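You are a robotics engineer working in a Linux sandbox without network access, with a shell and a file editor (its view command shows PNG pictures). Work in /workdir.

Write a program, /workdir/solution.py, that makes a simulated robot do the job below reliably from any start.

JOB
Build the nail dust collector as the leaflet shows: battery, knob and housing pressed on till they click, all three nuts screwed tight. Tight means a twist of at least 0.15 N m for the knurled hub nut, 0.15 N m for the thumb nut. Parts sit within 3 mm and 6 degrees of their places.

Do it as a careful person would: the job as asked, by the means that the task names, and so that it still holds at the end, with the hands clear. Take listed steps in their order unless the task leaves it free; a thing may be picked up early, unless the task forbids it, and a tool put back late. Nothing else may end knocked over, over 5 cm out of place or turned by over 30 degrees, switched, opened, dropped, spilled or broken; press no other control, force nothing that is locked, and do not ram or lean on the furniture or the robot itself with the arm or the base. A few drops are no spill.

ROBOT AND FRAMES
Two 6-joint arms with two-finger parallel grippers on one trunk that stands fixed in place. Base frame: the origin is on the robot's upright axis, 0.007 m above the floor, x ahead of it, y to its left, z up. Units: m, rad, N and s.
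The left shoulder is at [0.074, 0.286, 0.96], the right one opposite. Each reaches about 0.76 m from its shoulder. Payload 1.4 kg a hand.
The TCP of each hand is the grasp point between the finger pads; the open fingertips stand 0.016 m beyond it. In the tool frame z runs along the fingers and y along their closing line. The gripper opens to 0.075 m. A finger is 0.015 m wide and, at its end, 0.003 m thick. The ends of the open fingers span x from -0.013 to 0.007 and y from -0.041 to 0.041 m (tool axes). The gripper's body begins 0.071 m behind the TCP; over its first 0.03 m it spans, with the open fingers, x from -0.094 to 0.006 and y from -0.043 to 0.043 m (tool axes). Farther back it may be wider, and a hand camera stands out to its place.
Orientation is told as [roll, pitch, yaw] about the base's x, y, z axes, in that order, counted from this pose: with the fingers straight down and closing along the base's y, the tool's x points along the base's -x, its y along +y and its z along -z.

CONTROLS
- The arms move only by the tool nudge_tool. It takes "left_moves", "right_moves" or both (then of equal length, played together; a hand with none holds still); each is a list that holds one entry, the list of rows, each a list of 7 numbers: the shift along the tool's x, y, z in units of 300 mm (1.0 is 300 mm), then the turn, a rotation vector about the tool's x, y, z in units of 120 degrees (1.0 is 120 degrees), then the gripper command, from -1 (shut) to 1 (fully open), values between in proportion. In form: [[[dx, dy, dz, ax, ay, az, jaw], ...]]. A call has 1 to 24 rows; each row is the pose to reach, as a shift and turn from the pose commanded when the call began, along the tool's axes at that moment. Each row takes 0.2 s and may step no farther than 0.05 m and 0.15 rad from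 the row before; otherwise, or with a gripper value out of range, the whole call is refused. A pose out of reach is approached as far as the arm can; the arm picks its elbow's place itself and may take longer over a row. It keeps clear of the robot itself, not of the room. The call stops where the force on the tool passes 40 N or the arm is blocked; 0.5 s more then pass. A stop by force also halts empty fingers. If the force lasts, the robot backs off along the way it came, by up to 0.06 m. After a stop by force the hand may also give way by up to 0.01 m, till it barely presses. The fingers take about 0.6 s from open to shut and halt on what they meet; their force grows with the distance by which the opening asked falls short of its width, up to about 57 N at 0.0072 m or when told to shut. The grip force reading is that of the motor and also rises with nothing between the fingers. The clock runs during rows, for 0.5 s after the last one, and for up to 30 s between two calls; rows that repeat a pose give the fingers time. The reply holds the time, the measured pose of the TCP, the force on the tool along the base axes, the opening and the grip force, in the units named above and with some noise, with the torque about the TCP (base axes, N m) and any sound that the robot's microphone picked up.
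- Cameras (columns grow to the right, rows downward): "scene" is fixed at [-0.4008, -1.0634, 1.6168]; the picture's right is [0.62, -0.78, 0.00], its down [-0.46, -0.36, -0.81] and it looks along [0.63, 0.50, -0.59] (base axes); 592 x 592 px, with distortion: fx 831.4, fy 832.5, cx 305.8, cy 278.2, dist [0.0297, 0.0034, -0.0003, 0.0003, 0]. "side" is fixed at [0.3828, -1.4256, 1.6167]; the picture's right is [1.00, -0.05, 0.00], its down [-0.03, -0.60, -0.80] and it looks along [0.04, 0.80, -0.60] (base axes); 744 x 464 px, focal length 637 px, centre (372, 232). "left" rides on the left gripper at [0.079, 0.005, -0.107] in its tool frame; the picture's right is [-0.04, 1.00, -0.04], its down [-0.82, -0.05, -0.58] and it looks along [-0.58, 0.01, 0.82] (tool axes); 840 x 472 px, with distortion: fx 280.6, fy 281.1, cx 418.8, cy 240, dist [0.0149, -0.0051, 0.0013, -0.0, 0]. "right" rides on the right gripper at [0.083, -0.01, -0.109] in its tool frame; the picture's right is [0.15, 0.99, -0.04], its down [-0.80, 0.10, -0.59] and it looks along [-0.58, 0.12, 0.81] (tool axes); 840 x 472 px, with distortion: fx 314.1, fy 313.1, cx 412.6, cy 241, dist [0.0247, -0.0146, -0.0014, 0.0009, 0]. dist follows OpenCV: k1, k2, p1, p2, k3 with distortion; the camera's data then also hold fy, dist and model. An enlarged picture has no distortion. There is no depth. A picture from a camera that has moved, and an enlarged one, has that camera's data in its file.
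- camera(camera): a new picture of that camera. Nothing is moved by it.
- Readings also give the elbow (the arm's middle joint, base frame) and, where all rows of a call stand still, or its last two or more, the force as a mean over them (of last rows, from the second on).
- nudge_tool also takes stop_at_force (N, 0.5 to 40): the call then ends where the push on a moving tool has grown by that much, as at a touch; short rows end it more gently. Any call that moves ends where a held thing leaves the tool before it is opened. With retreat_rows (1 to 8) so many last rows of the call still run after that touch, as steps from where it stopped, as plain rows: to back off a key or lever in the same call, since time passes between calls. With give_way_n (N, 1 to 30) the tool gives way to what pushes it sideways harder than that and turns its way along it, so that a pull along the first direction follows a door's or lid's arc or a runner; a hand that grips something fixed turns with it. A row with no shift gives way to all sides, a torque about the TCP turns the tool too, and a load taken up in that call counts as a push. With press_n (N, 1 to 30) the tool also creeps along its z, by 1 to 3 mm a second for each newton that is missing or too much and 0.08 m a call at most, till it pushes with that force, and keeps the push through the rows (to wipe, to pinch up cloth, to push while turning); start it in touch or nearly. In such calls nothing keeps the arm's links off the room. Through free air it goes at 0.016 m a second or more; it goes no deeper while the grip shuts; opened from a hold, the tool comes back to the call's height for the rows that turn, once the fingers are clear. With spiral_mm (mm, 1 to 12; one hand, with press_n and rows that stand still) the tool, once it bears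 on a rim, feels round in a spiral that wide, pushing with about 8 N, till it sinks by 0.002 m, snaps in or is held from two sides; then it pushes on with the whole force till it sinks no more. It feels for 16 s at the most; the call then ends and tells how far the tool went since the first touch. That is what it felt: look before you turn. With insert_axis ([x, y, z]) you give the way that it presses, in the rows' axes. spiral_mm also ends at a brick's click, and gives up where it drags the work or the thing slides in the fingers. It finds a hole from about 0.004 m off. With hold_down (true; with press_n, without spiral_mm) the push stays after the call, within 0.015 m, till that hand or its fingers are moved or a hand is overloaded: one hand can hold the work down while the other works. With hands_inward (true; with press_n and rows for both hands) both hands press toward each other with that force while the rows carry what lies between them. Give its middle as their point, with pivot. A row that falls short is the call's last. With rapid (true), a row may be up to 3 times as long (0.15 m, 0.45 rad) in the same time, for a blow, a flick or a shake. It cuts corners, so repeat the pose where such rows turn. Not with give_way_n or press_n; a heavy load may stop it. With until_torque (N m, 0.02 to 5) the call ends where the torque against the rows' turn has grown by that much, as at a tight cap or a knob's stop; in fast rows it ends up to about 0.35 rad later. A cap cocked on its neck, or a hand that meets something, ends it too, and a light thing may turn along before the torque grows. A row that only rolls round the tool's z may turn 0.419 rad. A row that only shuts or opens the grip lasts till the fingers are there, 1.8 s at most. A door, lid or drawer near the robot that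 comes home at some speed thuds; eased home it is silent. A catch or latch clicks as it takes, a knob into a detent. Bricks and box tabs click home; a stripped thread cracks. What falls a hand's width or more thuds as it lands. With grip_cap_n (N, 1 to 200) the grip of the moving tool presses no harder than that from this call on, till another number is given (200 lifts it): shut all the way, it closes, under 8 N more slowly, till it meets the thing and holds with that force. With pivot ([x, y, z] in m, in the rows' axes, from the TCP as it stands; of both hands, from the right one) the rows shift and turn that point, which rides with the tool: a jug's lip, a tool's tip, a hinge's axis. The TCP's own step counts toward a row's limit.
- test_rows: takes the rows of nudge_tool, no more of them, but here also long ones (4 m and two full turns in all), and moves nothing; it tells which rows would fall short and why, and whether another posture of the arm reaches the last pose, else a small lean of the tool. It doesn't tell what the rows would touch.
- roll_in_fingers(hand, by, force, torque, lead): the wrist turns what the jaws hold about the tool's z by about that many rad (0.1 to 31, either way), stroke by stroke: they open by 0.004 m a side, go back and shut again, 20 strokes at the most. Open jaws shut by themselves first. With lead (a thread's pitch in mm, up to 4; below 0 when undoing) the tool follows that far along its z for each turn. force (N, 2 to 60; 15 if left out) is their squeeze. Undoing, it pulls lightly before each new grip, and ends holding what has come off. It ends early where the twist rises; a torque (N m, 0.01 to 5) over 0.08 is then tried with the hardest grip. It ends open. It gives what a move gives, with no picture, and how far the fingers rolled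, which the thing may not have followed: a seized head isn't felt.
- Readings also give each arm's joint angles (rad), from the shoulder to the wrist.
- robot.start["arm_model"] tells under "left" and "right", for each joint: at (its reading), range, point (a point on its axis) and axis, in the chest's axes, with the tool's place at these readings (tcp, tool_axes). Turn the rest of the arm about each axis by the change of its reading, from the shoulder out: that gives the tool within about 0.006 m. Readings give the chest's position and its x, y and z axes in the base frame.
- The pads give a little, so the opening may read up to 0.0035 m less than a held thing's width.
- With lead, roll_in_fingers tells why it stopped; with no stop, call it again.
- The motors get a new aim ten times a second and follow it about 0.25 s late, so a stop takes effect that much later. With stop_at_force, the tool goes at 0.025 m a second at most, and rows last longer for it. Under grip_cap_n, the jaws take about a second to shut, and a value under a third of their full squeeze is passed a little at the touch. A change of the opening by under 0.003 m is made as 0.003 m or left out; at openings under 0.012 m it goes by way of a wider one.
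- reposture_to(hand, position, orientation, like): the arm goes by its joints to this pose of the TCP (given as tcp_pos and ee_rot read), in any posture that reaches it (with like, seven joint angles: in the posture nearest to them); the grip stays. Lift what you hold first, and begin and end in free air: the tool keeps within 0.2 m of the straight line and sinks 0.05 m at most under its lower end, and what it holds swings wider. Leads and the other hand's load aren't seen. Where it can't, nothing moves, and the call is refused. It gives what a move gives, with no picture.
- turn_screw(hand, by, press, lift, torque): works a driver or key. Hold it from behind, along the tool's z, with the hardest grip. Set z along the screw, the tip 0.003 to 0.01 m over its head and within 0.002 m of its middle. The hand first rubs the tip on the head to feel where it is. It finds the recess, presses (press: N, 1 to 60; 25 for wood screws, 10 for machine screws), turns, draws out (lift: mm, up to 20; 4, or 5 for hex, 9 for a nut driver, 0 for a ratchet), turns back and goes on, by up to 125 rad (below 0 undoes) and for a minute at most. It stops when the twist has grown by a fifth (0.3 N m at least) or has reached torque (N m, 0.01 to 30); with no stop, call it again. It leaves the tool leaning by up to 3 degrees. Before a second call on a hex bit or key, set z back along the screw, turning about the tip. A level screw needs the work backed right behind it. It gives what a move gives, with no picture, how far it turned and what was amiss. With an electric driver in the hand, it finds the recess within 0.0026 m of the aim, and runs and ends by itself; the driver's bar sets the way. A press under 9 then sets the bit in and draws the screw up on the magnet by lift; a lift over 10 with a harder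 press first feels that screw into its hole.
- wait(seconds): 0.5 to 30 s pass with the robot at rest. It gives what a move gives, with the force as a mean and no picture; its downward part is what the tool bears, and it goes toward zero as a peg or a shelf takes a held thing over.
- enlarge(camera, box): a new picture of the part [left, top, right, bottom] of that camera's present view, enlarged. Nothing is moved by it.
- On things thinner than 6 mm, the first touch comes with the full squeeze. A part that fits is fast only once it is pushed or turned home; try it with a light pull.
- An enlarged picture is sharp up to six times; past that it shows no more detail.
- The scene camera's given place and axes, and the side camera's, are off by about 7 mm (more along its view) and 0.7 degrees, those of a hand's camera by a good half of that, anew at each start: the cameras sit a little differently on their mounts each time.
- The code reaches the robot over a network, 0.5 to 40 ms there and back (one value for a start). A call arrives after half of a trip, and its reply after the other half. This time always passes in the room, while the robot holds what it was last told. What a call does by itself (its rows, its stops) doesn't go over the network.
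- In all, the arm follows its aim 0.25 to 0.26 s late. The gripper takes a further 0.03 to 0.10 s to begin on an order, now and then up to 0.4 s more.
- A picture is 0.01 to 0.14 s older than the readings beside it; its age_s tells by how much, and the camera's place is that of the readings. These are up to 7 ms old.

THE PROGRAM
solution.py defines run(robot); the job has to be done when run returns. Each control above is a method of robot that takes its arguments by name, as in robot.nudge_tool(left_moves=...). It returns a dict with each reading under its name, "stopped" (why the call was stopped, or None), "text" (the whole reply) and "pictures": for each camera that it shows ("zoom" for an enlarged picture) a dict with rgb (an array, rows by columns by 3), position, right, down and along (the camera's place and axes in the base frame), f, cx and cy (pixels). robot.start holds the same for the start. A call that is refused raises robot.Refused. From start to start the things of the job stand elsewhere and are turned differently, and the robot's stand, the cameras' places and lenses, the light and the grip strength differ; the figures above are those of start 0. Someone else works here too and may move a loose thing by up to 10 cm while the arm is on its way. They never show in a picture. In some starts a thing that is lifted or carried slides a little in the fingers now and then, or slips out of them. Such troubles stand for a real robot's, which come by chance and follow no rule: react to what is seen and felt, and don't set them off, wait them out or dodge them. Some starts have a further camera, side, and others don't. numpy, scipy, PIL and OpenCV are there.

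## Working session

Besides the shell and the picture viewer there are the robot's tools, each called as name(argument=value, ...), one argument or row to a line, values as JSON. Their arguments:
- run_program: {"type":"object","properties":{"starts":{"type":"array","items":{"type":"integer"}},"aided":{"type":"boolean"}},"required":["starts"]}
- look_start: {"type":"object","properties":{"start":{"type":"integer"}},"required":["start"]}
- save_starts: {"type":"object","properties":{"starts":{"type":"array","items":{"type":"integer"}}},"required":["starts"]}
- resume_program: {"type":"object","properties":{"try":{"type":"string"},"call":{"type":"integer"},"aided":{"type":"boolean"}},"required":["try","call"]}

Start 0 reads:
time: 0.0
left_tcp_pos: [0.2714, 0.0336, 0.9827]
left_ee_rot: [-0.002, -0.004, -0.002]
left_contact_force: [0.3, 0.5, -0.1]
left_ft_torque: [0.03, 0.03, -0.02]
left_gripper_width: 0.0749
left_grip_force: 0.0
left_joint angles: [0.808, 0.377, 0.0, 1.365, 1.398, 1.573, 0.805]
left_elbow: [0.1409, 0.2149, 1.2059]
right_tcp_pos: [0.2811, -0.1788, 1.0277]
right_ee_rot: [-0.004, 0.005, 0.004]
right_contact_force: [0.8, -0.7, 0.1]
right_ft_torque: [-0.03, 0.0, -0.01]
right_gripper_width: 0.0749
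right_grip_force: 0.1
right_joint angles: [0.429, 0.094, 0.0, 1.538, 1.517, 1.573, 0.426]
right_elbow: [0.1009, -0.2808, 1.2231]
chest position: [-0.0001, 0.0, 0.96]
chest axes: [[1.0, 0.0002, 0.0], [-0.0002, 1.0, 0.0], [0.0, 0.0, 1.0]]
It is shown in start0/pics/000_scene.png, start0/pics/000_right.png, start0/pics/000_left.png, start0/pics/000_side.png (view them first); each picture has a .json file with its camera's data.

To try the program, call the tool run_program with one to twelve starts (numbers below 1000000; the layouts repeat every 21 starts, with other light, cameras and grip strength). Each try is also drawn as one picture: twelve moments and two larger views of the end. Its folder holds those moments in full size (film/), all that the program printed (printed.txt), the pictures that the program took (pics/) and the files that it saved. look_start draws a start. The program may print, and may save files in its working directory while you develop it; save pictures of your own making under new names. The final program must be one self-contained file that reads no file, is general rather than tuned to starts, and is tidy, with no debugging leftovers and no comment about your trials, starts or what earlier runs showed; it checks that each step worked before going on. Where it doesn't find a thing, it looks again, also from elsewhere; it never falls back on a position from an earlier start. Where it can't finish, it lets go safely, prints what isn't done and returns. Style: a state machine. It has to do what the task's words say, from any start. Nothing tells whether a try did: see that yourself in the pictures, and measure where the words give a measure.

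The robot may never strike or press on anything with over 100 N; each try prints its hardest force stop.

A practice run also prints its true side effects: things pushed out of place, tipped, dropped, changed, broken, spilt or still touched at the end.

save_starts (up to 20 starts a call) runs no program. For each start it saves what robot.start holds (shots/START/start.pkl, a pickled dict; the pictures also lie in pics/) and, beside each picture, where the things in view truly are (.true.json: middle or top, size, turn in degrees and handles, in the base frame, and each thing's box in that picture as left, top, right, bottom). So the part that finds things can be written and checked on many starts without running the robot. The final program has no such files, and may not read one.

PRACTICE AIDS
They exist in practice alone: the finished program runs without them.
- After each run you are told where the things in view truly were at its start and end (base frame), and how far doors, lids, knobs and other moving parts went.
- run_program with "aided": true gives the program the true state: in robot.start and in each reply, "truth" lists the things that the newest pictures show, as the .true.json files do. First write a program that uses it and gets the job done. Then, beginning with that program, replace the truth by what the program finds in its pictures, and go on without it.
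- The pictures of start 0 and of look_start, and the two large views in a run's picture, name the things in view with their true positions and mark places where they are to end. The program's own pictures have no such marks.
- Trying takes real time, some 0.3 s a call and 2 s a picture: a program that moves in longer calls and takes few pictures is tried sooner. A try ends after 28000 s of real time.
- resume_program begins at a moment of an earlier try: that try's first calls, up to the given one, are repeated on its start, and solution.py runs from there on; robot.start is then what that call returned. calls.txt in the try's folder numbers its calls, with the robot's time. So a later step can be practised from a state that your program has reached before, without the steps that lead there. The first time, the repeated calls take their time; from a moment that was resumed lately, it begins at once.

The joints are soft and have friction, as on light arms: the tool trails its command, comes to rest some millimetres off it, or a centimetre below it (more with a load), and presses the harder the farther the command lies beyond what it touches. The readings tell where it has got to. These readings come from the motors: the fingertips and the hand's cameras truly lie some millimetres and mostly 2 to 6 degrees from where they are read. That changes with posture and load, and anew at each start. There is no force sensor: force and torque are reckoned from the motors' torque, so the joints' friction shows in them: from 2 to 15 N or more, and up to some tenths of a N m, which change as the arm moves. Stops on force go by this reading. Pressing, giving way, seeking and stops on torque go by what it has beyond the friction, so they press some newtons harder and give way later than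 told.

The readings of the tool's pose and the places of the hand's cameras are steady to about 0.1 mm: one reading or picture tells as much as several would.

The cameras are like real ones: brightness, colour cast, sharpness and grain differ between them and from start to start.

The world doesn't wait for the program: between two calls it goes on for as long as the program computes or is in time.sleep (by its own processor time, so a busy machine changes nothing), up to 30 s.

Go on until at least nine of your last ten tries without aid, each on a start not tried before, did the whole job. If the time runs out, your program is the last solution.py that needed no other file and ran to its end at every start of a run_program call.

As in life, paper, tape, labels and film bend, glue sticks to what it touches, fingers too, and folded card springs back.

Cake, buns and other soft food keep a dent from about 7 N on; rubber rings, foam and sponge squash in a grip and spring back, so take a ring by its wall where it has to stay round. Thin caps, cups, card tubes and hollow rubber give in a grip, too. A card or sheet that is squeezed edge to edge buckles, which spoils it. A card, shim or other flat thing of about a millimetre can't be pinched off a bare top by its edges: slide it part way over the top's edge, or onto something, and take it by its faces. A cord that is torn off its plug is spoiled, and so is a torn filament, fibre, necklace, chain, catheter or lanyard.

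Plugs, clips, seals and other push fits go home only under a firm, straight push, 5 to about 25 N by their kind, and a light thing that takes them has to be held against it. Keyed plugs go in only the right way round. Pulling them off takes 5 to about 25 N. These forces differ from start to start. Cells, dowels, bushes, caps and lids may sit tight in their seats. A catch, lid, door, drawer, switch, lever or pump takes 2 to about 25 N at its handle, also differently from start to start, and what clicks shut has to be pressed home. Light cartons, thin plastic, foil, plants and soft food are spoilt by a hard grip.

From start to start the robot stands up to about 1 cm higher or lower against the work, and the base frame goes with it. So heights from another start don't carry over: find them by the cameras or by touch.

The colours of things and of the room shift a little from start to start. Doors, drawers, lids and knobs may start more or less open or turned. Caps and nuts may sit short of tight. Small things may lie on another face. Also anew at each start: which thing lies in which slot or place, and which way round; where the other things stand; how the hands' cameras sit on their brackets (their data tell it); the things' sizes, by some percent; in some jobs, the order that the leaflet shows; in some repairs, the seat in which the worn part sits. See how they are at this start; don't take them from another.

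```bash
cd /workdir; ls -laR . | head -50; cat start0/pics/*.json; nproc; free -g; python3 -c "import cv2,numpy,scipy;print(cv2.__version__,numpy.__version__,scipy.__version__)"
```

```text
.:
total 16
drwxr-xr-x  4 agent agent 4096 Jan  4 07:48 .
drwxr-xr-x 22 root  root  4096 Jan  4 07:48 ..
drwxr-xr-x  2 agent agent 4096 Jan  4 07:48 pics
drwxr-xr-x  3 agent agent 4096 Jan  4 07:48 start0

./pics:
total 8
drwxr-xr-x 2 agent agent 4096 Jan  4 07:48 .
drwxr-xr-x 4 agent agent 4096 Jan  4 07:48 ..

./start0:
total 12
drwxr-xr-x 3 agent agent 4096 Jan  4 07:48 .
drwxr-xr-x 4 agent agent 4096 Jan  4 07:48 ..
drwxr-xr-x 2 agent agent 4096 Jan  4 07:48 pics

./start0/pics:
total 2256
drwxr-xr-x 2 agent agent   4096 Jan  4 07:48 .
drwxr-xr-x 3 agent agent   4096 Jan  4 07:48 ..
-rw-r--r-- 1 agent agent    269 Jan  1  1970 000_left.json
-rw-r--r-- 1 agent agent 523211 Jan  1  1970 000_left.png
-rw-r--r-- 1 agent agent    276 Jan  1  1970 000_right.json
-rw-r--r-- 1 agent agent 627214 Jan  1  1970 000_right.png
-rw-r--r-- 1 agent agent    277 Jan  1  1970 000_scene.json
-rw-r--r-- 1 agent agent 613125 Jan  1  1970 000_scene.png
-rw-r--r-- 1 agent agent    199 Jan  1  1970 000_side.json
-rw-r--r-- 1 agent agent 515823 Jan  1  1970 000_side.png
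{"position": [0.1924, 0.0396, 1.0889], "right": [0.0389, 0.9987, 0.035], "down": [0.813, -0.052, 0.5799], "along": [0.581, 0.0059, -0.814], "f": 280.6, "cx": 418.8, "cy": 240.0, "fy": 281.1, "dist": [0.0149, -0.0051, 0.0013, -0.0, 0], "model": "radial", "age_s": 0.135}{"position": [0.1993, -0.1891, 1.1359], "right": [-0.1566, 0.987, 0.0368], "down": [0.8037, 0.1056, 0.5855], "along": [0.574, 0.1212, -0.8098], "f": 314.1, "cx": 412.6, "cy": 241.0, "fy": 313.1, "dist": [0.0247, -0.0146, -0.0014, 0.0009, 0], "model": "radial", "age_s": 0.104}{"position": [-0.4008, -1.0634, 1.6168], "right": [0.6224, -0.7827, 0.0], "down": [-0.458, -0.3642, -0.8109], "along": [0.6347, 0.5047, -0.5851], "f": 831.4, "cx": 305.8, "cy": 278.2, "fy": 832.5, "dist": [0.0297, 0.0034, -0.0003, 0.0003, 0], "model": "radial", "age_s": 0.125}{"position": [0.3828, -1.4256, 1.6167], "right": [0.9988, -0.0497, 0.0], "down": [-0.0296, -0.5952, -0.8031], "along": [0.0399, 0.8021, -0.5959], "f": 637.2, "cx": 372.0, "cy": 232.0, "age_s": 0.106}2
               total        used        free      shared  buff/cache   available
Mem:               3           0           3           0           0           3
Swap:              0           0           0
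4.12.0 2.3.5 1.16.1
```

View /workdir/start0/pics/000_scene.png

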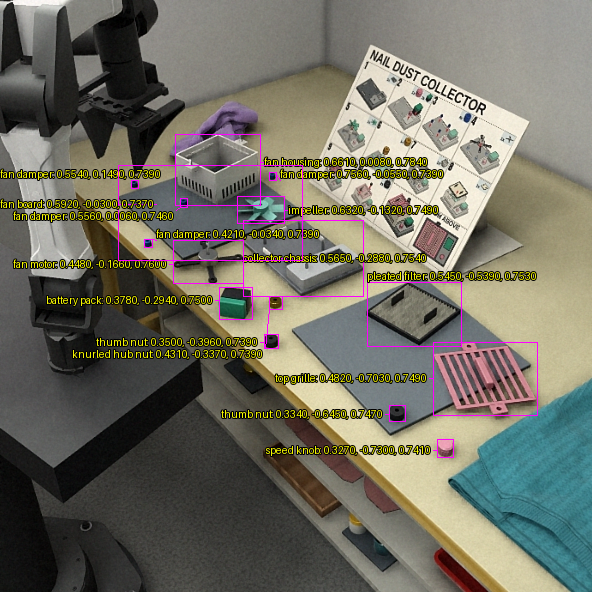

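View /workdir/start0/pics/000_right.png

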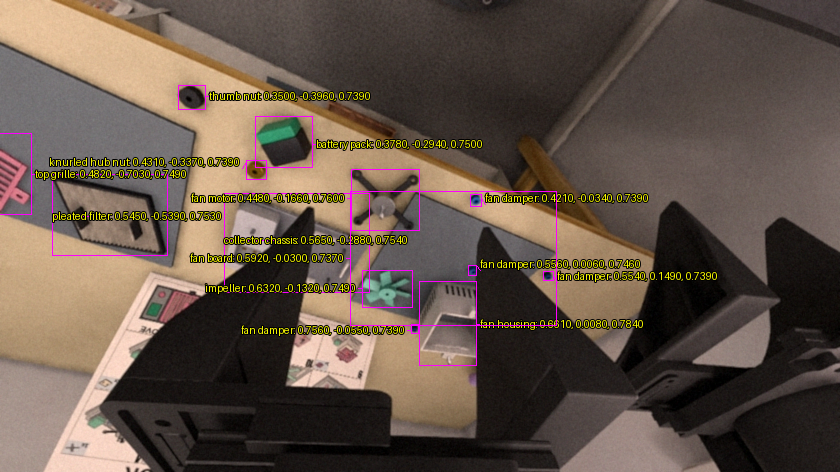

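View /workdir/start0/pics/000_left.png

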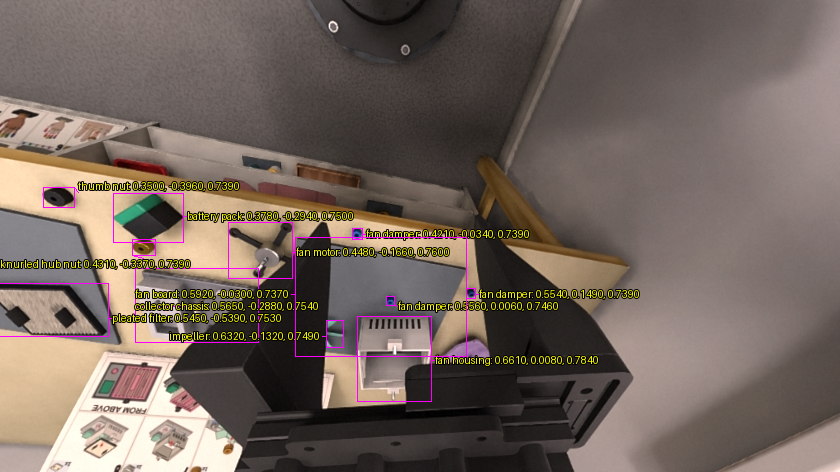

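View /workdir/start0/pics/000_side.png

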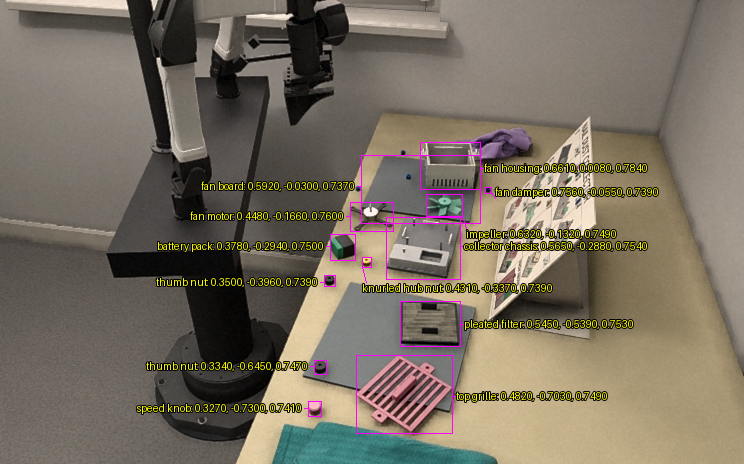

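save_starts(
  starts=[0,1,2,3,4,5,6,7,8,9],
)

```text
shots/0: start.pkl, pics/000_scene.true.json, pics/000_right.true.json, pics/000_left.true.json, pics/000_side.true.json
shots/1: start.pkl, pics/000_scene.true.json, pics/000_right.true.json, pics/000_left.true.json, pics/000_side.true.json
shots/2: start.pkl, pics/000_scene.true.json, pics/000_right.true.json, pics/000_left.true.json, pics/000_side.true.json
shots/3: start.pkl, pics/000_scene.true.json, pics/000_right.true.json, pics/000_left.true.json, pics/000_side.true.json
shots/4: start.pkl, pics/000_scene.true.json, pics/000_right.true.json, pics/000_left.true.json, pics/000_side.true.json
shots/5: start.pkl, pics/000_scene.true.json, pics/000_right.true.json, pics/000_left.true.json, pics/000_side.true.json
shots/6: start.pkl, pics/000_scene.true.json, pics/000_right.true.json, pics/000_left.true.json, pics/000_side.true.json
shots/7: start.pkl, pics/000_scene.true.json, pics/000_right.true.json, pics/000_left.true.json, pics/000_side.true.json
shots/8: start.pkl, pics/000_scene.true.json, pics/000_right.true.json, pics/000_left.true.json, pics/000_side.true.json
shots/9: start.pkl, pics/000_scene.true.json, pics/000_right.true.json, pics/000_left.true.json, pics/000_side.true.json
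```

```bash
cd /workdir; ls -R shots | head -40; cat shots/0/pics/*scene.true.json; python3 -c "
import pickle
d=pickle.load(open('shots/0/start.pkl','rb'))
for k,v in d.items():
    if k!='pictures': print(k,repr(v))
for k,v in d['pictures'].items(): print(k,{a:(b if a!='rgb' else b.shape) for a,b in v.items()})
"; pip list 2>/dev/null; which gcc g++ cc clang
```

```text
shots:
0
1
2
3
4
5
6
7
8
9

shots/0:
pics
start.pkl

shots/0/pics:
000_left.json
000_left.png
000_left.true.json
000_right.json
000_right.png
000_right.true.json
000_scene.json
000_scene.png
000_scene.true.json
000_side.json
000_side.png
000_side.true.json

shots/1:
pics
start.pkl

shots/1/pics:
000_left.json
000_left.png
000_left.true.json
000_right.json
000_right.png
{"time_s": 0.0, "things": [{"name": "collector chassis", "centre": [0.565, -0.288, 0.754], "size": [0.193, 0.135, 0.042], "yaw": -107.0, "tilt": 0, "foot_top_z": [0.733, 0.776], "box": [243, 220, 363, 296]}, {"name": "fan damper", "centre": [0.756, -0.055, 0.739], "size": [0.014, 0.014, 0.011], "yaw": -82.0, "tilt": 0, "foot_top_z": [0.733, 0.744], "box": [269, 172, 276, 180]}, {"name": "fan damper", "centre": [0.556, 0.006, 0.746], "size": [0.014, 0.014, 0.011], "yaw": -6.0, "tilt": 0, "foot_top_z": [0.741, 0.751], "box": [180, 198, 187, 207]}, {"name": "fan damper", "centre": [0.554, 0.149, 0.739], "size": [0.014, 0.014, 0.011], "yaw": -147.0, "tilt": 0, "foot_top_z": [0.733, 0.744], "box": [131, 180, 138, 188]}, {"name": "fan damper", "centre": [0.421, -0.034, 0.739], "size": [0.014, 0.014, 0.011], "yaw": -46.0, "tilt": 0, "foot_top_z": [0.733, 0.744], "box": [144, 239, 152, 247]}, {"name": "fan motor", "centre": [0.448, -0.166, 0.76], "size": [0.093, 0.093, 0.045], "yaw": 7.0, "tilt": 5, "foot_top_z": [0.733, 0.788], "box": [173, 240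, 243, 283]}, {"name": "impeller", "centre": [0.632, -0.132, 0.749], "size": [0.091, 0.087, 0.017], "yaw": 14.0, "tilt": 0, "foot_top_z": [0.741, 0.758], "box": [237, 196, 284, 223]}, {"name": "pleated filter", "centre": [0.545, -0.539, 0.753], "size": [0.111, 0.111, 0.025], "yaw": 84.0, "tilt": 0, "foot_top_z": [0.741, 0.766], "box": [367, 282, 461, 346]}, {"name": "top grille", "centre": [0.482, -0.703, 0.749], "size": [0.12, 0.154, 0.017], "yaw": 137.0, "tilt": 0, "foot_top_z": [0.741, 0.758], "box": [433, 342, 537, 415]}, {"name": "battery pack", "centre": [0.378, -0.294, 0.75], "size": [0.033, 0.044, 0.042], "yaw": 25.0, "tilt": 90, "foot_top_z": [0.733, 0.766], "box": [219, 287, 252, 319]}, {"name": "speed knob", "centre": [0.327, -0.73, 0.741], "size": [0.021, 0.021, 0.015], "yaw": 180.0, "tilt": 0, "foot_top_z": [0.733, 0.749], "box": [437, 439, 453, 457]}, {"name": "knurled hub nut", "centre": [0.431, -0.337, 0.739], "size": [0.021, 0.021, 0.012], "yaw": -26.0, "tilt": 0, "foot_top_z": [0.733, 0.745], "box": [269, 296, 282, 309]}, {"name": "fan housing", "centre": [0.661, 0.008, 0.784], "size": [0.12, 0.154, 0.087], "yaw": 86.0, "tilt": 0, "foot_top_z": [0.741, 0.827], "box": [175, 134, 260, 205]}, {"name": "thumb nut", "centre": [0.334, -0.645, 0.747], "size": [0.022, 0.022, 0.013], "yaw": -168.0, "tilt": 0, "foot_top_z": [0.741, 0.753], "box": [389, 405, 405, 421]}, {"name": "thumb nut", "centre": [0.35, -0.396, 0.739], "size": [0.022, 0.022, 0.013], "yaw": 42.0, "tilt": 0, "foot_top_z": [0.733, 0.746], "box": [264, 334, 278, 348]}, {"name": "fan board", "centre": [0.592, -0.03, 0.737], "size": [0.269, 0.269, 0.007], "yaw": -106.0, "tilt": 0, "foot_top_z": [0.733, 0.741], "box": [118, 165, 302, 260]}]}stopped None
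text 'time: 0.0\nleft_tcp_pos: [0.2714, 0.0336, 0.9827]\nleft_ee_rot: [-0.002, -0.004, -0.002]\nleft_contact_force: [0.3, 0.5, -0.1]\nleft_ft_torque: [0.03, 0.03, -0.02]\nleft_gripper_width: 0.0749\nleft_grip_force: 0.0\nleft_joint angles: [0.808, 0.377, 0.0, 1.365, 1.398, 1.573, 0.805]\nleft_elbow: [0.1409, 0.2149, 1.2059]\nright_tcp_pos: [0.2811, -0.1788, 1.0277]\nright_ee_rot: [-0.004, 0.005, 0.004]\nright_contact_force: [0.8, -0.7, 0.1]\nright_ft_torque: [-0.03, 0.0, -0.01]\nright_gripper_width: 0.0749\nright_grip_force: 0.1\nright_joint angles: [0.429, 0.094, 0.0, 1.538, 1.517, 1.573, 0.426]\nright_elbow: [0.1009, -0.2808, 1.2231]\nchest position: [-0.0001, 0.0, 0.96]\nchest axes: [[1.0, 0.0002, 0.0], [-0.0002, 1.0, 0.0], [0.0, 0.0, 1.0]]'
time 0.0
left_tcp_pos [0.2714, 0.0336, 0.9827]
left_ee_rot [-0.002, -0.004, -0.002]
left_contact_force [0.3, 0.5, -0.1]
left_ft_torque [0.03, 0.03, -0.02]
left_gripper_width 0.0749
left_grip_force 0.0
left_joint angles [0.808, 0.377, 0.0, 1.365, 1.398, 1.573, 0.805]
left_elbow [0.1409, 0.2149, 1.2059]
right_tcp_pos [0.2811, -0.1788, 1.0277]
right_ee_rot [-0.004, 0.005, 0.004]
right_contact_force [0.8, -0.7, 0.1]
right_ft_torque [-0.03, 0.0, -0.01]
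right_gripper_width 0.0749
right_grip_force 0.1
right_joint angles [0.429, 0.094, 0.0, 1.538, 1.517, 1.573, 0.426]
right_elbow [0.1009, -0.2808, 1.2231]
chest position [-0.0001, 0.0, 0.96]
chest axes [[1.0, 0.0002, 0.0], [-0.0002, 1.0, 0.0], [0.0, 0.0, 1.0]]
arm_model {'left': {'at': [0.80756, 0.37647, 0.0, 1.3645, 1.39731, 1.57254, 0.80547], 'range': [[-2.58309, 3.01942], [-1.53589, 2.05949], [0.0, 0.0], [0.03491, 3.05433], [-1.53589, 1.53589], [0.03491, 3.10669], [-2.05949, 2.05949]], 'point': [[0.06, 0.3, -0.0409], [0.0738, 0.2855, 0.0], [0.0738, 0.2855, 0.0], [0.1409, 0.2154, 0.2455], [0.3149, 0.0336, 0.2631], [0.3423, 0.0049, 0.1893], [0.3152, 0.0334, 0.1538]], 'axis': [[0.0, 0.0, -1.0], [0.7226, 0.6913, 0.0], [0.0, 0.0, 0.0], [0.7226, 0.6913, 0.0], [0.7226, 0.6913, 0.0], [0.6913, -0.7226, 0.0033], [-0.0036, 0.0012, 1.0]], 'slides': [False, False, False, False, False, False, False], 'tcp': [0.2716, 0.0333, 0.0227], 'tool_axes': [[-1.0, 0.0021, -0.0036], [0.0021, 1.0, -0.0012], [0.0036, -0.0012, -1.0]]}, 'right': {'at': [0.42935, 0.09512, 0.0, 1.53676, 1.51634, 1.57167, 0.42586], 'range': [[-2.58309, 3.01942], [-1.53589, 2.05949], [0.0, 0.0], [0.03491, 3.05433], [-1.53589, 1.53589], [0.03491, 3.10669], [-2.05949, 2.05949]], 'point': [[0.06, -0.3, -0.0409], [0.0782, -0.2917, 0.0], [0.0782, -0.2917, 0.0], [0.101, -0.2812, 0.2628], [0.3266, -0.1779, 0.3077], [0.3621, -0.1617, 0.2335], [0.326, -0.1782, 0.1984]], 'axis': [[0.0, 0.0, 1.0], [-0.4163, 0.9092, 0.0], [0.0, 0.0, 0.0], [-0.4163, 0.9092, 0.0], [-0.4163, 0.9092, 0.0], [-0.9092, -0.4163, 0.0067], [-0.0057, -0.0036, -1.0]], 'slides': [False, False, False, False, False, False, False], 'tcp': [0.2812, -0.1789, 0.0677], 'tool_axes': [[-1.0, -0.0035, 0.0057], [-0.0035, 1.0, -0.0036], [-0.0057, -0.0036, -1.0]]}}
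scene {'position': array([-0.4008, -1.0634,  1.6168]), 'right': array([ 0.6224, -0.7827,  0.    ]), 'down': array([-0.458 , -0.3642, -0.8109]), 'along': array([ 0.6347,  0.5047, -0.5851]), 'f': 831.4, 'cx': 305.8, 'cy': 278.2, 'fy': 832.5, 'dist': array([ 0.0297,  0.0034, -0.0003,  0.0003,  0.    ]), 'model': 'radial', 'age_s': 0.125, 'rgb': (592, 592, 3)}
right {'position': array([ 0.1993, -0.1891,  1.1359]), 'right': array([-0.1566,  0.987 ,  0.0368]), 'down': array([0.8037, 0.1056, 0.5855]), 'along': array([ 0.574 ,  0.1212, -0.8098]), 'f': 314.1, 'cx': 412.6, 'cy': 241.0, 'fy': 313.1, 'dist': array([ 0.0247, -0.0146, -0.0014,  0.0009,  0.    ]), 'model': 'radial', 'age_s': 0.104, 'rgb': (472, 840, 3)}
left {'position': array([0.1924, 0.0396, 1.0889]), 'right': array([0.0389, 0.9987, 0.035 ]), 'down': array([ 0.813 , -0.052 ,  0.5799]), 'along': array([ 0.581 ,  0.0059, -0.814 ]), 'f': 280.6, 'cx': 418.8, 'cy': 240.0, 'fy': 281.1, 'dist': array([ 0.0149, -0.0051,  0.0013, -0.    ,  0.    ]), 'model': 'radial', 'age_s': 0.135, 'rgb': (472, 840, 3)}
side {'position': array([ 0.3828, -1.4256,  1.6167]), 'right': array([ 0.9988, -0.0497,  0.    ]), 'down': array([-0.0296, -0.5952, -0.8031]), 'along': array([ 0.0399,  0.8021, -0.5959]), 'f': 637.2, 'cx': 372.0, 'cy': 232.0, 'age_s': 0.106, 'rgb': (464, 744, 3)}which: no gcc in (/usr/local/sbin:/usr/local/bin:/usr/sbin:/usr/bin:/sbin:/bin)
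which: no g++ in (/usr/local/sbin:/usr/local/bin:/usr/sbin:/usr/bin:/sbin:/bin)
which: no cc in (/usr/local/sbin:/usr/local/bin:/usr/sbin:/usr/bin:/sbin:/bin)
which: no clang in (/usr/local/sbin:/usr/local/bin:/usr/sbin:/usr/bin:/sbin:/bin)
```

save_starts(
  starts=[10,11,12,13,14,15,16,17,18,19,20],
)

```text
shots/10: start.pkl, pics/000_scene.true.json, pics/000_right.true.json, pics/000_left.true.json, pics/000_side.true.json
shots/11: start.pkl, pics/000_scene.true.json, pics/000_right.true.json, pics/000_left.true.json, pics/000_side.true.json
shots/12: start.pkl, pics/000_scene.true.json, pics/000_right.true.json, pics/000_left.true.json, pics/000_side.true.json
shots/13: start.pkl, pics/000_scene.true.json, pics/000_right.true.json, pics/000_left.true.json, pics/000_side.true.json
shots/14: start.pkl, pics/000_scene.true.json, pics/000_right.true.json, pics/000_left.true.json, pics/000_side.true.json
shots/15: start.pkl, pics/000_scene.true.json, pics/000_right.true.json, pics/000_left.true.json, pics/000_side.true.json
shots/16: start.pkl, pics/000_scene.true.json, pics/000_right.true.json, pics/000_left.true.json, pics/000_side.true.json
shots/17: start.pkl, pics/000_scene.true.json, pics/000_right.true.json, pics/000_left.true.json, pics/000_side.true.json
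shots/18: start.pkl, pics/000_scene.true.json, pics/000_right.true.json, pics/000_left.true.json, pics/000_side.true.json
shots/19: start.pkl, pics/000_scene.true.json, pics/000_right.true.json, pics/000_left.true.json, pics/000_side.true.json
shots/20: start.pkl, pics/000_scene.true.json, pics/000_right.true.json, pics/000_left.true.json, pics/000_side.true.json
```

```bash
cd /workdir; cat > solution.py <<'E'
import pickle
def run(robot):
    out=[]
    for cam,box in [('scene',[320,40,540,280]),('scene',[340,60,440,160]),('scene',[420,90,520,190]),('scene',[320,130,420,230]),('scene',[390,170,490,270]),('scene',[240,195,370,325]),('side',[380,200,470,290]),('side',[410,130,500,220]),('side',[320,190,410,280]),('side',[350,295,470,440]),('scene',[170,125,290,235]),('scene',[170,225,290,355])]:
        r=robot.enlarge(camera=cam,box=box)
        z=r['pictures']['zoom']
        print(r['time'],{k:(v if k!='rgb' else v.shape) for k,v in z.items()})
    print(r['text'])
    print(r.keys())
    print(robot.start['truth'])
    print(dir(robot))
E
```

```text
(no output)
```

run_program(
  starts=[0],
  aided=true,
)

```text
start 0: the program crashed; ended at 0 s after 1 calls; force stops 0; side effects: none; picture: runs/003_start0/film.png
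truly, at the start (base frame, m): collector chassis middle [0.565, -0.288, 0.754], turned -107.0 degrees; fan damper middle [0.756, -0.055, 0.739], turned -82.0 degrees; fan damper middle [0.556, 0.006, 0.746], turned -6.0 degrees; fan damper middle [0.554, 0.149, 0.739], turned -147.0 degrees; fan damper middle [0.421, -0.034, 0.739], turned -46.0 degrees; fan motor middle [0.448, -0.166, 0.76], turned 7.0 degrees; impeller middle [0.632, -0.132, 0.749], turned 14.0 degrees; pleated filter middle [0.545, -0.539, 0.753], turned 84.0 degrees; top grille middle [0.482, -0.703, 0.749], turned 137.0 degrees; battery pack middle [0.378, -0.294, 0.75], turned 25.0 degrees; speed knob middle [0.327, -0.73, 0.741], turned 180.0 degrees; knurled hub nut middle [0.431, -0.337, 0.739], turned -26.0 degrees; fan housing middle [0.661, 0.008, 0.784], turned 86.0 degrees; thumb nut middle [0.334, -0.645, 0.747], turned -168.0 degrees; thumb nut middle [0.35, -0.396, 0.739], turned 42.0 degrees; fan board middle [0.592, -0.03, 0.737], turned -106.0 degrees
truly, at the end (base frame, m): collector chassis middle [0.565, -0.288, 0.754], turned -107.0 degrees; fan damper middle [0.756, -0.055, 0.739], turned -82.0 degrees; fan damper middle [0.556, 0.006, 0.746], turned -6.0 degrees; fan damper middle [0.554, 0.149, 0.739], turned -147.0 degrees; fan damper middle [0.421, -0.034, 0.739], turned -46.0 degrees; fan motor middle [0.448, -0.166, 0.76], turned 7.0 degrees; impeller middle [0.632, -0.132, 0.749], turned 14.0 degrees; pleated filter middle [0.545, -0.539, 0.753], turned 84.0 degrees; top grille middle [0.482, -0.703, 0.749], turned 137.0 degrees; battery pack middle [0.378, -0.294, 0.75], turned 25.0 degrees; speed knob middle [0.327, -0.73, 0.741], turned 180.0 degrees;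 knurled hub nut middle [0.431, -0.337, 0.739], turned -26.0 degrees; fan housing middle [0.661, 0.008, 0.784], turned 86.0 degrees; thumb nut middle [0.334, -0.645, 0.747], turned -168.0 degrees; thumb nut middle [0.35, -0.396, 0.739], turned 42.0 degrees; fan board middle [0.592, -0.03, 0.737], turned -106.0 degrees
Traceback (most recent call last):
  File "solution.py", line 7, in run
    print(r['time'],{k:(v if k!='rgb' else v.shape) for k,v in z.items()})
          ~^^^^^^^^
KeyError: 'time'
```

```bash
cd /workdir; sed -i "s/print(r\['time'\],/print(/" solution.py; ls -R runs | head -30
python3 - <<'E'
import cv2,numpy as np
ims=[cv2.imread(f'shots/{i}/pics/000_scene.png') for i in range(21)]
print([i.shape for i in ims])
for k in range(0,21,6):
    L=[cv2.resize(i,(592,592)) for i in ims[k:k+6]]
    while len(L)<6: L.append(L[0]*0)
    cv2.imwrite(f'pics/sc{k}.png',np.vstack([np.hstack(L[:3]),np.hstack(L[3:])]))
E
```

```text
runs:
003_start0

runs/003_start0:
calls.txt
film
film.png
pics
printed.txt
solution.py

runs/003_start0/film:
00_0s.png
01_0s.png
02_0s.png
03_0s.png
04_0s.png
05_0s.png
06_0s.png
07_0s.png
08_0s.png
09_0s.png
10_0s.png
11_0s.png

runs/003_start0/pics:
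000_left.json
000_left.png
000_right.json
000_right.png
[(592, 592, 3), (592, 592, 3), (592, 592, 3), (592, 592, 3), (592, 592, 3), (592, 592, 3), (592, 592, 3), (592, 592, 3), (592, 592, 3), (592, 592, 3), (592, 592, 3), (592, 592, 3), (592, 592, 3), (592, 592, 3), (592, 592, 3), (592, 592, 3), (592, 592, 3), (592, 592, 3), (592, 592, 3), (592, 592, 3), (592, 592, 3)]
```

run_program(
  starts=[0],
  aided=true,
)

```text
start 0: the program ran to its end; ended at 0 s after 12 calls; force stops 0; side effects: none; picture: runs/004_start0/film.png
truly, at the start (base frame, m): collector chassis middle [0.565, -0.288, 0.754], turned -107.0 degrees; fan damper middle [0.756, -0.055, 0.739], turned -82.0 degrees; fan damper middle [0.556, 0.006, 0.746], turned -6.0 degrees; fan damper middle [0.554, 0.149, 0.739], turned -147.0 degrees; fan damper middle [0.421, -0.034, 0.739], turned -46.0 degrees; fan motor middle [0.448, -0.166, 0.76], turned 7.0 degrees; impeller middle [0.632, -0.132, 0.749], turned 14.0 degrees; pleated filter middle [0.545, -0.539, 0.753], turned 84.0 degrees; top grille middle [0.482, -0.703, 0.749], turned 137.0 degrees; battery pack middle [0.378, -0.294, 0.75], turned 25.0 degrees; speed knob middle [0.327, -0.73, 0.741], turned 180.0 degrees; knurled hub nut middle [0.431, -0.337, 0.739], turned -26.0 degrees; fan housing middle [0.661, 0.008, 0.784], turned 86.0 degrees; thumb nut middle [0.334, -0.645, 0.747], turned -168.0 degrees; thumb nut middle [0.35, -0.396, 0.739], turned 42.0 degrees; fan board middle [0.592, -0.03, 0.737], turned -106.0 degrees
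truly, at the end (base frame, m): collector chassis middle [0.565, -0.288, 0.754], turned -107.0 degrees; fan damper middle [0.756, -0.055, 0.739], turned -82.0 degrees; fan damper middle [0.556, 0.006, 0.746], turned -6.0 degrees; fan damper middle [0.554, 0.149, 0.739], turned -147.0 degrees; fan damper middle [0.421, -0.034, 0.739], turned -46.0 degrees; fan motor middle [0.448, -0.166, 0.76], turned 7.0 degrees; impeller middle [0.632, -0.132, 0.749], turned 14.0 degrees; pleated filter middle [0.545, -0.539, 0.753], turned 84.0 degrees; top grille middle [0.482, -0.703, 0.749], turned 137.0 degrees; battery pack middle [0.378, -0.294, 0.75], turned 25.0 degrees; speed knob middle [0.327, -0.73, 0.741], turned 180.0 degrees; knurled hub nut middle [0.431, -0.337, 0.739], turned -26.0 degrees; fan housing middle [0.661, 0.008, 0.784], turned 86.0 degrees; thumb nut middle [0.334, -0.645, 0.747], turned -168.0 degrees; thumb nut middle [0.35, -0.396, 0.739], turned 42.0 degrees; fan board middle [0.592, -0.03, 0.737], turned -106.0 degrees
744]}, {'name': 'fan damper', 'centre': [0.556, 0.006, 0.746], 'size': [0.014, 0.014, 0.011], 'yaw': -6.0, 'tilt': 0, 'foot_top_z': [0.741, 0.751]}, {'name': 'fan damper', 'centre': [0.554, 0.149, 0.739], 'size': [0.014, 0.014, 0.011], 'yaw': -147.0, 'tilt': 0, 'foot_top_z': [0.733, 0.744]}, {'name': 'fan damper', 'centre': [0.421, -0.034, 0.739], 'size': [0.014, 0.014, 0.011], 'yaw': -46.0, 'tilt': 0, 'foot_top_z': [0.733, 0.744]}, {'name': 'fan motor', 'centre': [0.448, -0.166, 0.76], 'size': [0.093, 0.093, 0.045], 'yaw': 7.0, 'tilt': 5, 'foot_top_z': [0.733, 0.788]}, {'name': 'impeller', 'centre': [0.632, -0.132, 0.749], 'size': [0.091, 0.087, 0.017], 'yaw': 14.0, 'tilt': 0, 'foot_top_z': [0.741, 0.758]}, {'name': 'pleated filter',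 'centre': [0.545, -0.539, 0.753], 'size': [0.111, 0.111, 0.025], 'yaw': 84.0, 'tilt': 0, 'foot_top_z': [0.741, 0.766]}, {'name': 'top grille', 'centre': [0.482, -0.703, 0.749], 'size': [0.12, 0.154, 0.017], 'yaw': 137.0, 'tilt': 0, 'foot_top_z': [0.741, 0.758]}, {'name': 'battery pack', 'centre': [0.378, -0.294, 0.75], 'size': [0.033, 0.044, 0.042], 'yaw': 25.0, 'tilt': 90, 'foot_top_z': [0.733, 0.766]}, {'name': 'speed knob', 'centre': [0.327, -0.73, 0.741], 'size': [0.021, 0.021, 0.015], 'yaw': 180.0, 'tilt': 0, 'foot_top_z': [0.733, 0.749]}, {'name': 'knurled hub nut', 'centre': [0.431, -0.337, 0.739], 'size': [0.021, 0.021, 0.012], 'yaw': -26.0, 'tilt': 0, 'foot_top_z': [0.733, 0.745]}, {'name': 'fan housing', 'centre': [0.661, 0.008, 0.784], 'size': [0.12, 0.154, 0.087], 'yaw': 86.0, 'tilt': 0, 'foot_top_z': [0.741, 0.827]}, {'name': 'thumb nut', 'centre': [0.334, -0.645, 0.747], 'size': [0.022, 0.022, 0.013], 'yaw': -168.0, 'tilt': 0, 'foot_top_z': [0.741, 0.753]}, {'name': 'thumb nut', 'centre': [0.35, -0.396, 0.739], 'size': [0.022, 0.022, 0.013], 'yaw': 42.0, 'tilt': 0, 'foot_top_z': [0.733, 0.746]}, {'name': 'fan board', 'centre': [0.592, -0.03, 0.737], 'size': [0.269, 0.269, 0.007], 'yaw': -106.0, 'tilt': 0, 'foot_top_z': [0.733, 0.741]}]
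['Refused', '__class__', '__copy__', '__deepcopy__', '__delattr__', '__dict__', '__dir__', '__doc__', '__eq__', '__firstlineno__', '__format__', '__ge__', '__getattr__', '__getattribute__', '__getstate__', '__gt__', '__hash__', '__init__', '__init_subclass__', '__le__', '__lt__', '__module__', '__ne__', '__new__', '__reduce__', '__reduce_ex__', '__repr__', '__setattr__', '__sizeof__', '__static_attributes__', '__str__', '__subclasshook__', '__weakref__', '_answer', '_n', 'start']
```

View /workdir/pics/sc0.png

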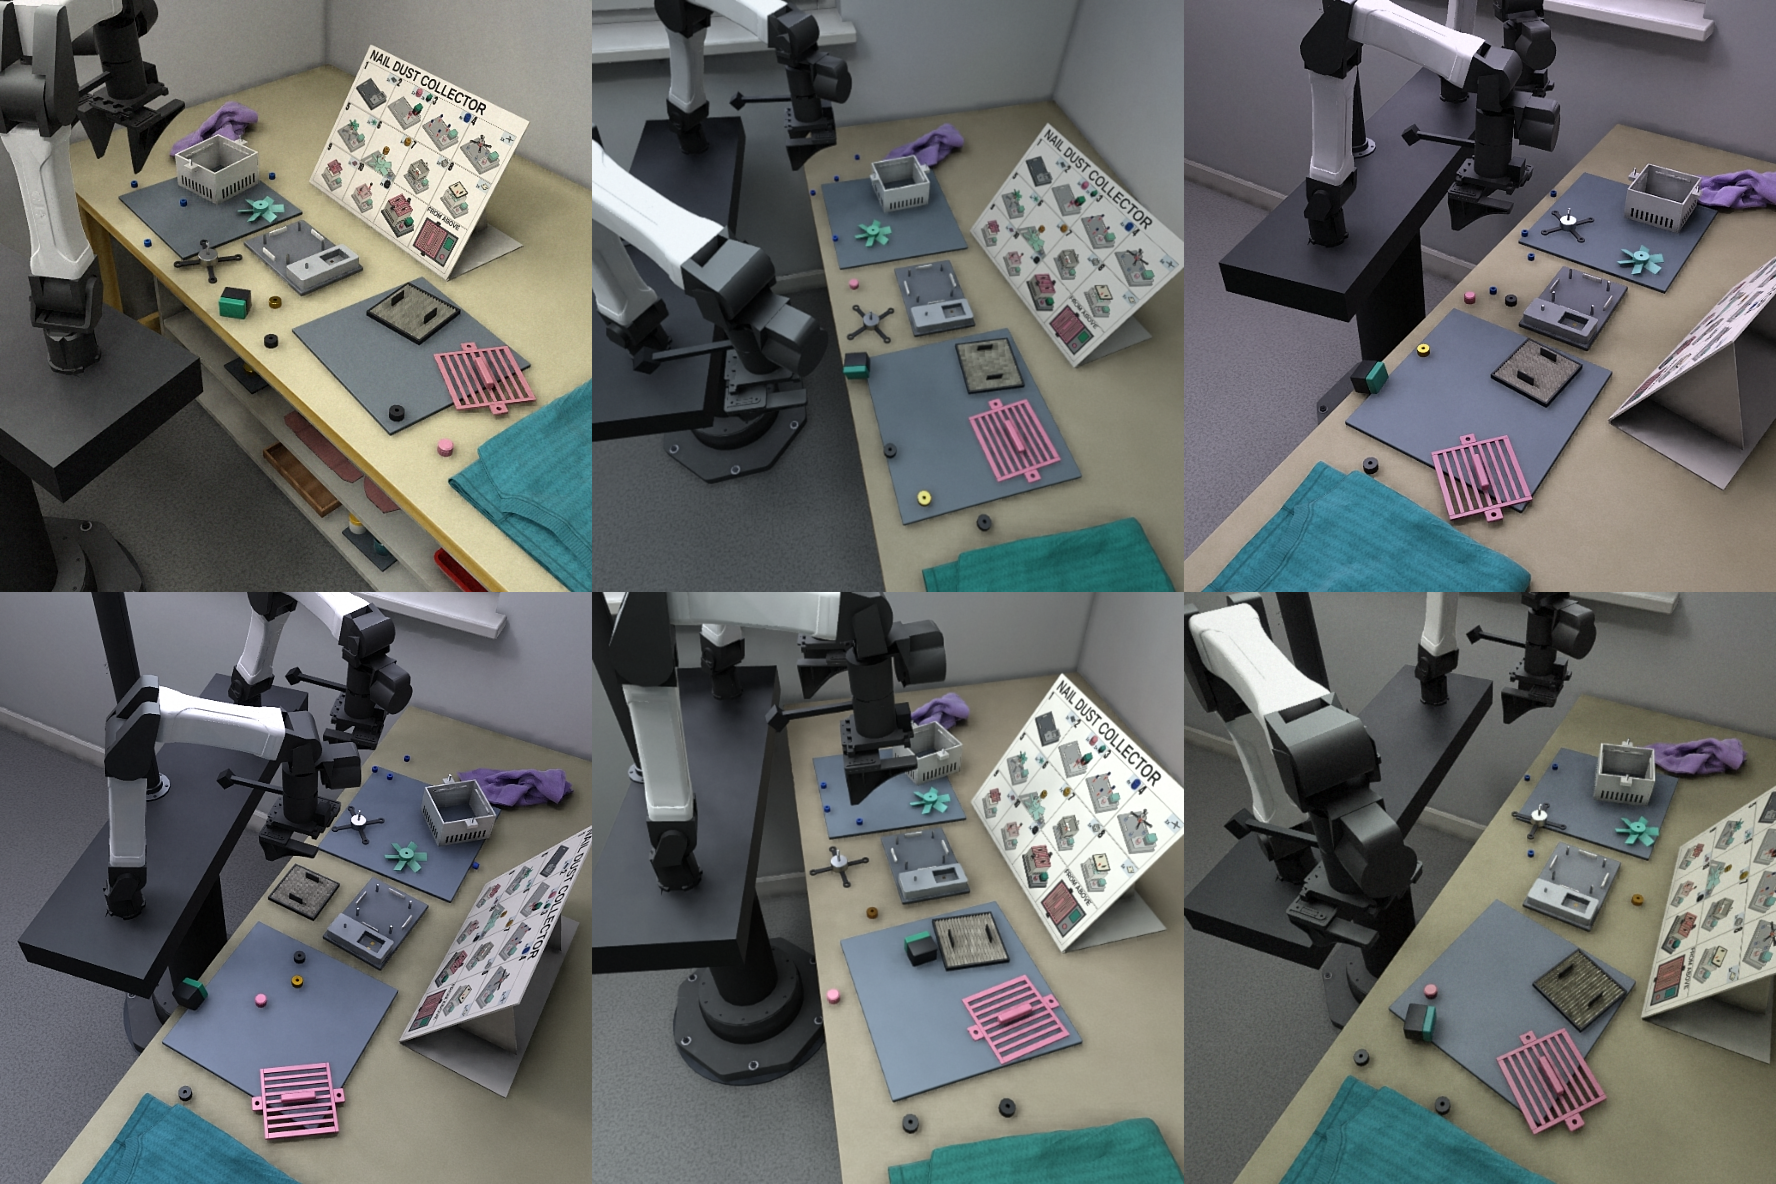

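```bash
cd /workdir; ls runs/004_start0/pics; head -c 3000 runs/004_start0/printed.txt; cat runs/004_start0/calls.txt | head -3
```

```text
000_left.json
000_left.png
000_right.json
000_right.png
000_scene.json
000_scene.png
000_side.json
000_side.png
001_zoom.json
001_zoom.png
002_zoom.json
002_zoom.png
003_zoom.json
003_zoom.png
004_zoom.json
004_zoom.png
005_zoom.json
005_zoom.png
006_zoom.json
006_zoom.png
007_zoom.json
007_zoom.png
008_zoom.json
008_zoom.png
009_zoom.json
009_zoom.png
010_zoom.json
010_zoom.png
011_zoom.json
011_zoom.png
012_zoom.json
012_zoom.png
{'position': array([-0.4008, -1.0634,  1.6168]), 'right': array([ 0.6224, -0.7827,  0.    ]), 'down': array([-0.458 , -0.3642, -0.8109]), 'along': array([ 0.6347,  0.5047, -0.5851]), 'f': 2059.1, 'cx': -10.8, 'cy': 587.5, 'age_s': 0.118, 'rgb': (592, 592, 3)}
{'position': array([-0.4008, -1.0634,  1.6168]), 'right': array([ 0.6224, -0.7827,  0.    ]), 'down': array([-0.458 , -0.3642, -0.8109]), 'along': array([ 0.6347,  0.5047, -0.5851]), 'f': 4927.5, 'cx': -202.3, 'cy': 1289.4, 'age_s': 0.138, 'rgb': (592, 592, 3)}
{'position': array([-0.4008, -1.0634,  1.6168]), 'right': array([ 0.6224, -0.7827,  0.    ]), 'down': array([-0.458 , -0.3642, -0.8109]), 'along': array([ 0.6347,  0.5047, -0.5851]), 'f': 4936.0, 'cx': -676.4, 'cy': 1113.4, 'age_s': 0.135, 'rgb': (592, 592, 3)}
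{'position': array([-0.4008, -1.0634,  1.6168]), 'right': array([ 0.6224, -0.7827,  0.    ]), 'down': array([-0.458 , -0.3642, -0.8109]), 'along': array([ 0.6347,  0.5047, -0.5851]), 'f': 4927.5, 'cx': -84.2, 'cy': 876.5, 'age_s': 0.131, 'rgb': (592, 592, 3)}
{'position': array([-0.4008, -1.0634,  1.6168]), 'right': array([ 0.6224, -0.7827,  0.    ]), 'down': array([-0.458 , -0.3642, -0.8109]), 'along': array([ 0.6347,  0.5047, -0.5851]), 'f': 4931.7, 'cx': -499.0, 'cy': 640.1, 'age_s': 0.128, 'rgb': (592, 592, 3)}
{'position': array([-0.4008, -1.0634,  1.6168]), 'right': array([ 0.6224, -0.7827,  0.    ]), 'down': array([-0.458 , -0.3642, -0.8109]), 'along': array([ 0.6347,  0.5047, -0.5851]), 'f': 3786.4, 'cx': 299.4, 'cy': 378.5, 'age_s': 0.124, 'rgb': (592, 592, 3)}
{'position': array([ 0.3828, -1.4256,  1.6167]), 'right': array([ 0.9988, -0.0497,  0.    ]), 'down': array([-0.0296, -0.5952, -0.8031]), 'along': array([ 0.0399,  0.8021, -0.5959]), 'f': 3285.3, 'cx': 98.8, 'cy': 165.0, 'age_s': 0.102, 'rgb': (464, 744, 3)}
{'position': array([ 0.3828, -1.4256,  1.6167]), 'right': array([ 0.9988, -0.0497,  0.    ]), 'down': array([-0.0296, -0.5952, -0.8031]), 'along': array([ 0.0399,  0.8021, -0.5959]), 'f': 3285.3, 'cx': -55.9, 'cy': 525.9, 'age_s': 0.132, 'rgb': (464, 744, 3)}
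{'position': array([ 0.3828, -1.4256,  1.6167]), 'right': array([ 0.9988, -0.0497,  0.    ]), 'down': array([-0.0296, -0.5952, -0.8031]), 'along': array([ 0.0399,  0.8021, -0.5959]), 'f': 3285.3, 'cx': 408.1, 'cy': 216.5, 'age_s': 0.129, 'rgb': (464, 744, 3)}
{'position': array([ 0.3828, -1.4256,  1.6167]), 'right': array([ 0.9988, -0.0497,  0.    ]), 'down': array([-0.0296, -0.5952, -0.8031]), 'along': array([ 0.0399,  0.8021, -0.5959]), 'f': 2039.2, 'cx': 250.4, 'cy': -201.6, 'age_s': 0.125, 'rgb': (464, 744, 3)}
{'position': array([-0.4008, -1.0634,  1.6168]), 'right': array([ 0.6224, -0.7827,  0.    ]), 'down': array([-0.458 , -0.3642, -0.8109]), 'along': array([ 0.6347,  0.5047, -0.5851]), 'f': 4105.1, 'cx': 670.0, 'cy': 779.6, 'age_s': 0.117, 'rgb': (592, 592, 3)}
{'position': array([-0.4008, -1.0634,  1.6168]), 'right': array([ 0.6224, -0.7827,  0.    ]), 'down': array([-0.458 , -0.3642, -0.8109]1 0.1 s enlarge
2 0.1 s enlarge
3 0.1 s enlarge
```

View /workdir/runs/004_start0/pics/001_zoom.png

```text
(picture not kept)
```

```bash
cd /workdir; mkdir -p tools; cat > tools/mont.py <<'E'
import sys,cv2,numpy as np
def mont(ims,cols,out,w=None):
    ims=[cv2.imread(i) if isinstance(i,str) else i for i in ims]
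    if w: ims=[cv2.resize(i,(w,int(i.shape[0]*w/i.shape[1])),interpolation=cv2.INTER_AREA if w<i.shape[1] else cv2.INTER_CUBIC) for i in ims]
    W=max(i.shape[1] for i in ims)
    rows=[]
    for k in range(0,len(ims),cols):
        L=ims[k:k+cols]; H=max(i.shape[0] for i in L)
        R=np.zeros((H,W*cols,3),np.uint8)
        for j,i in enumerate(L): R[:i.shape[0],j*W:j*W+i.shape[1]]=i
        rows.append(R)
    cv2.imwrite(out,np.vstack(rows))
if __name__=='__main__':
    mont(sys.argv[4:],int(sys.argv[2]),sys.argv[1],int(sys.argv[3]) or None)
E
P=runs/004_start0/pics; python3 tools/mont.py pics/a.png 2 0 $P/00[2345]_zoom.png;  python3 tools/mont.py pics/b.png 3 592 $P/006_zoom.png $P/01[12]_zoom.png $P/00[789]_zoom.png
```

```text
(no output)
```

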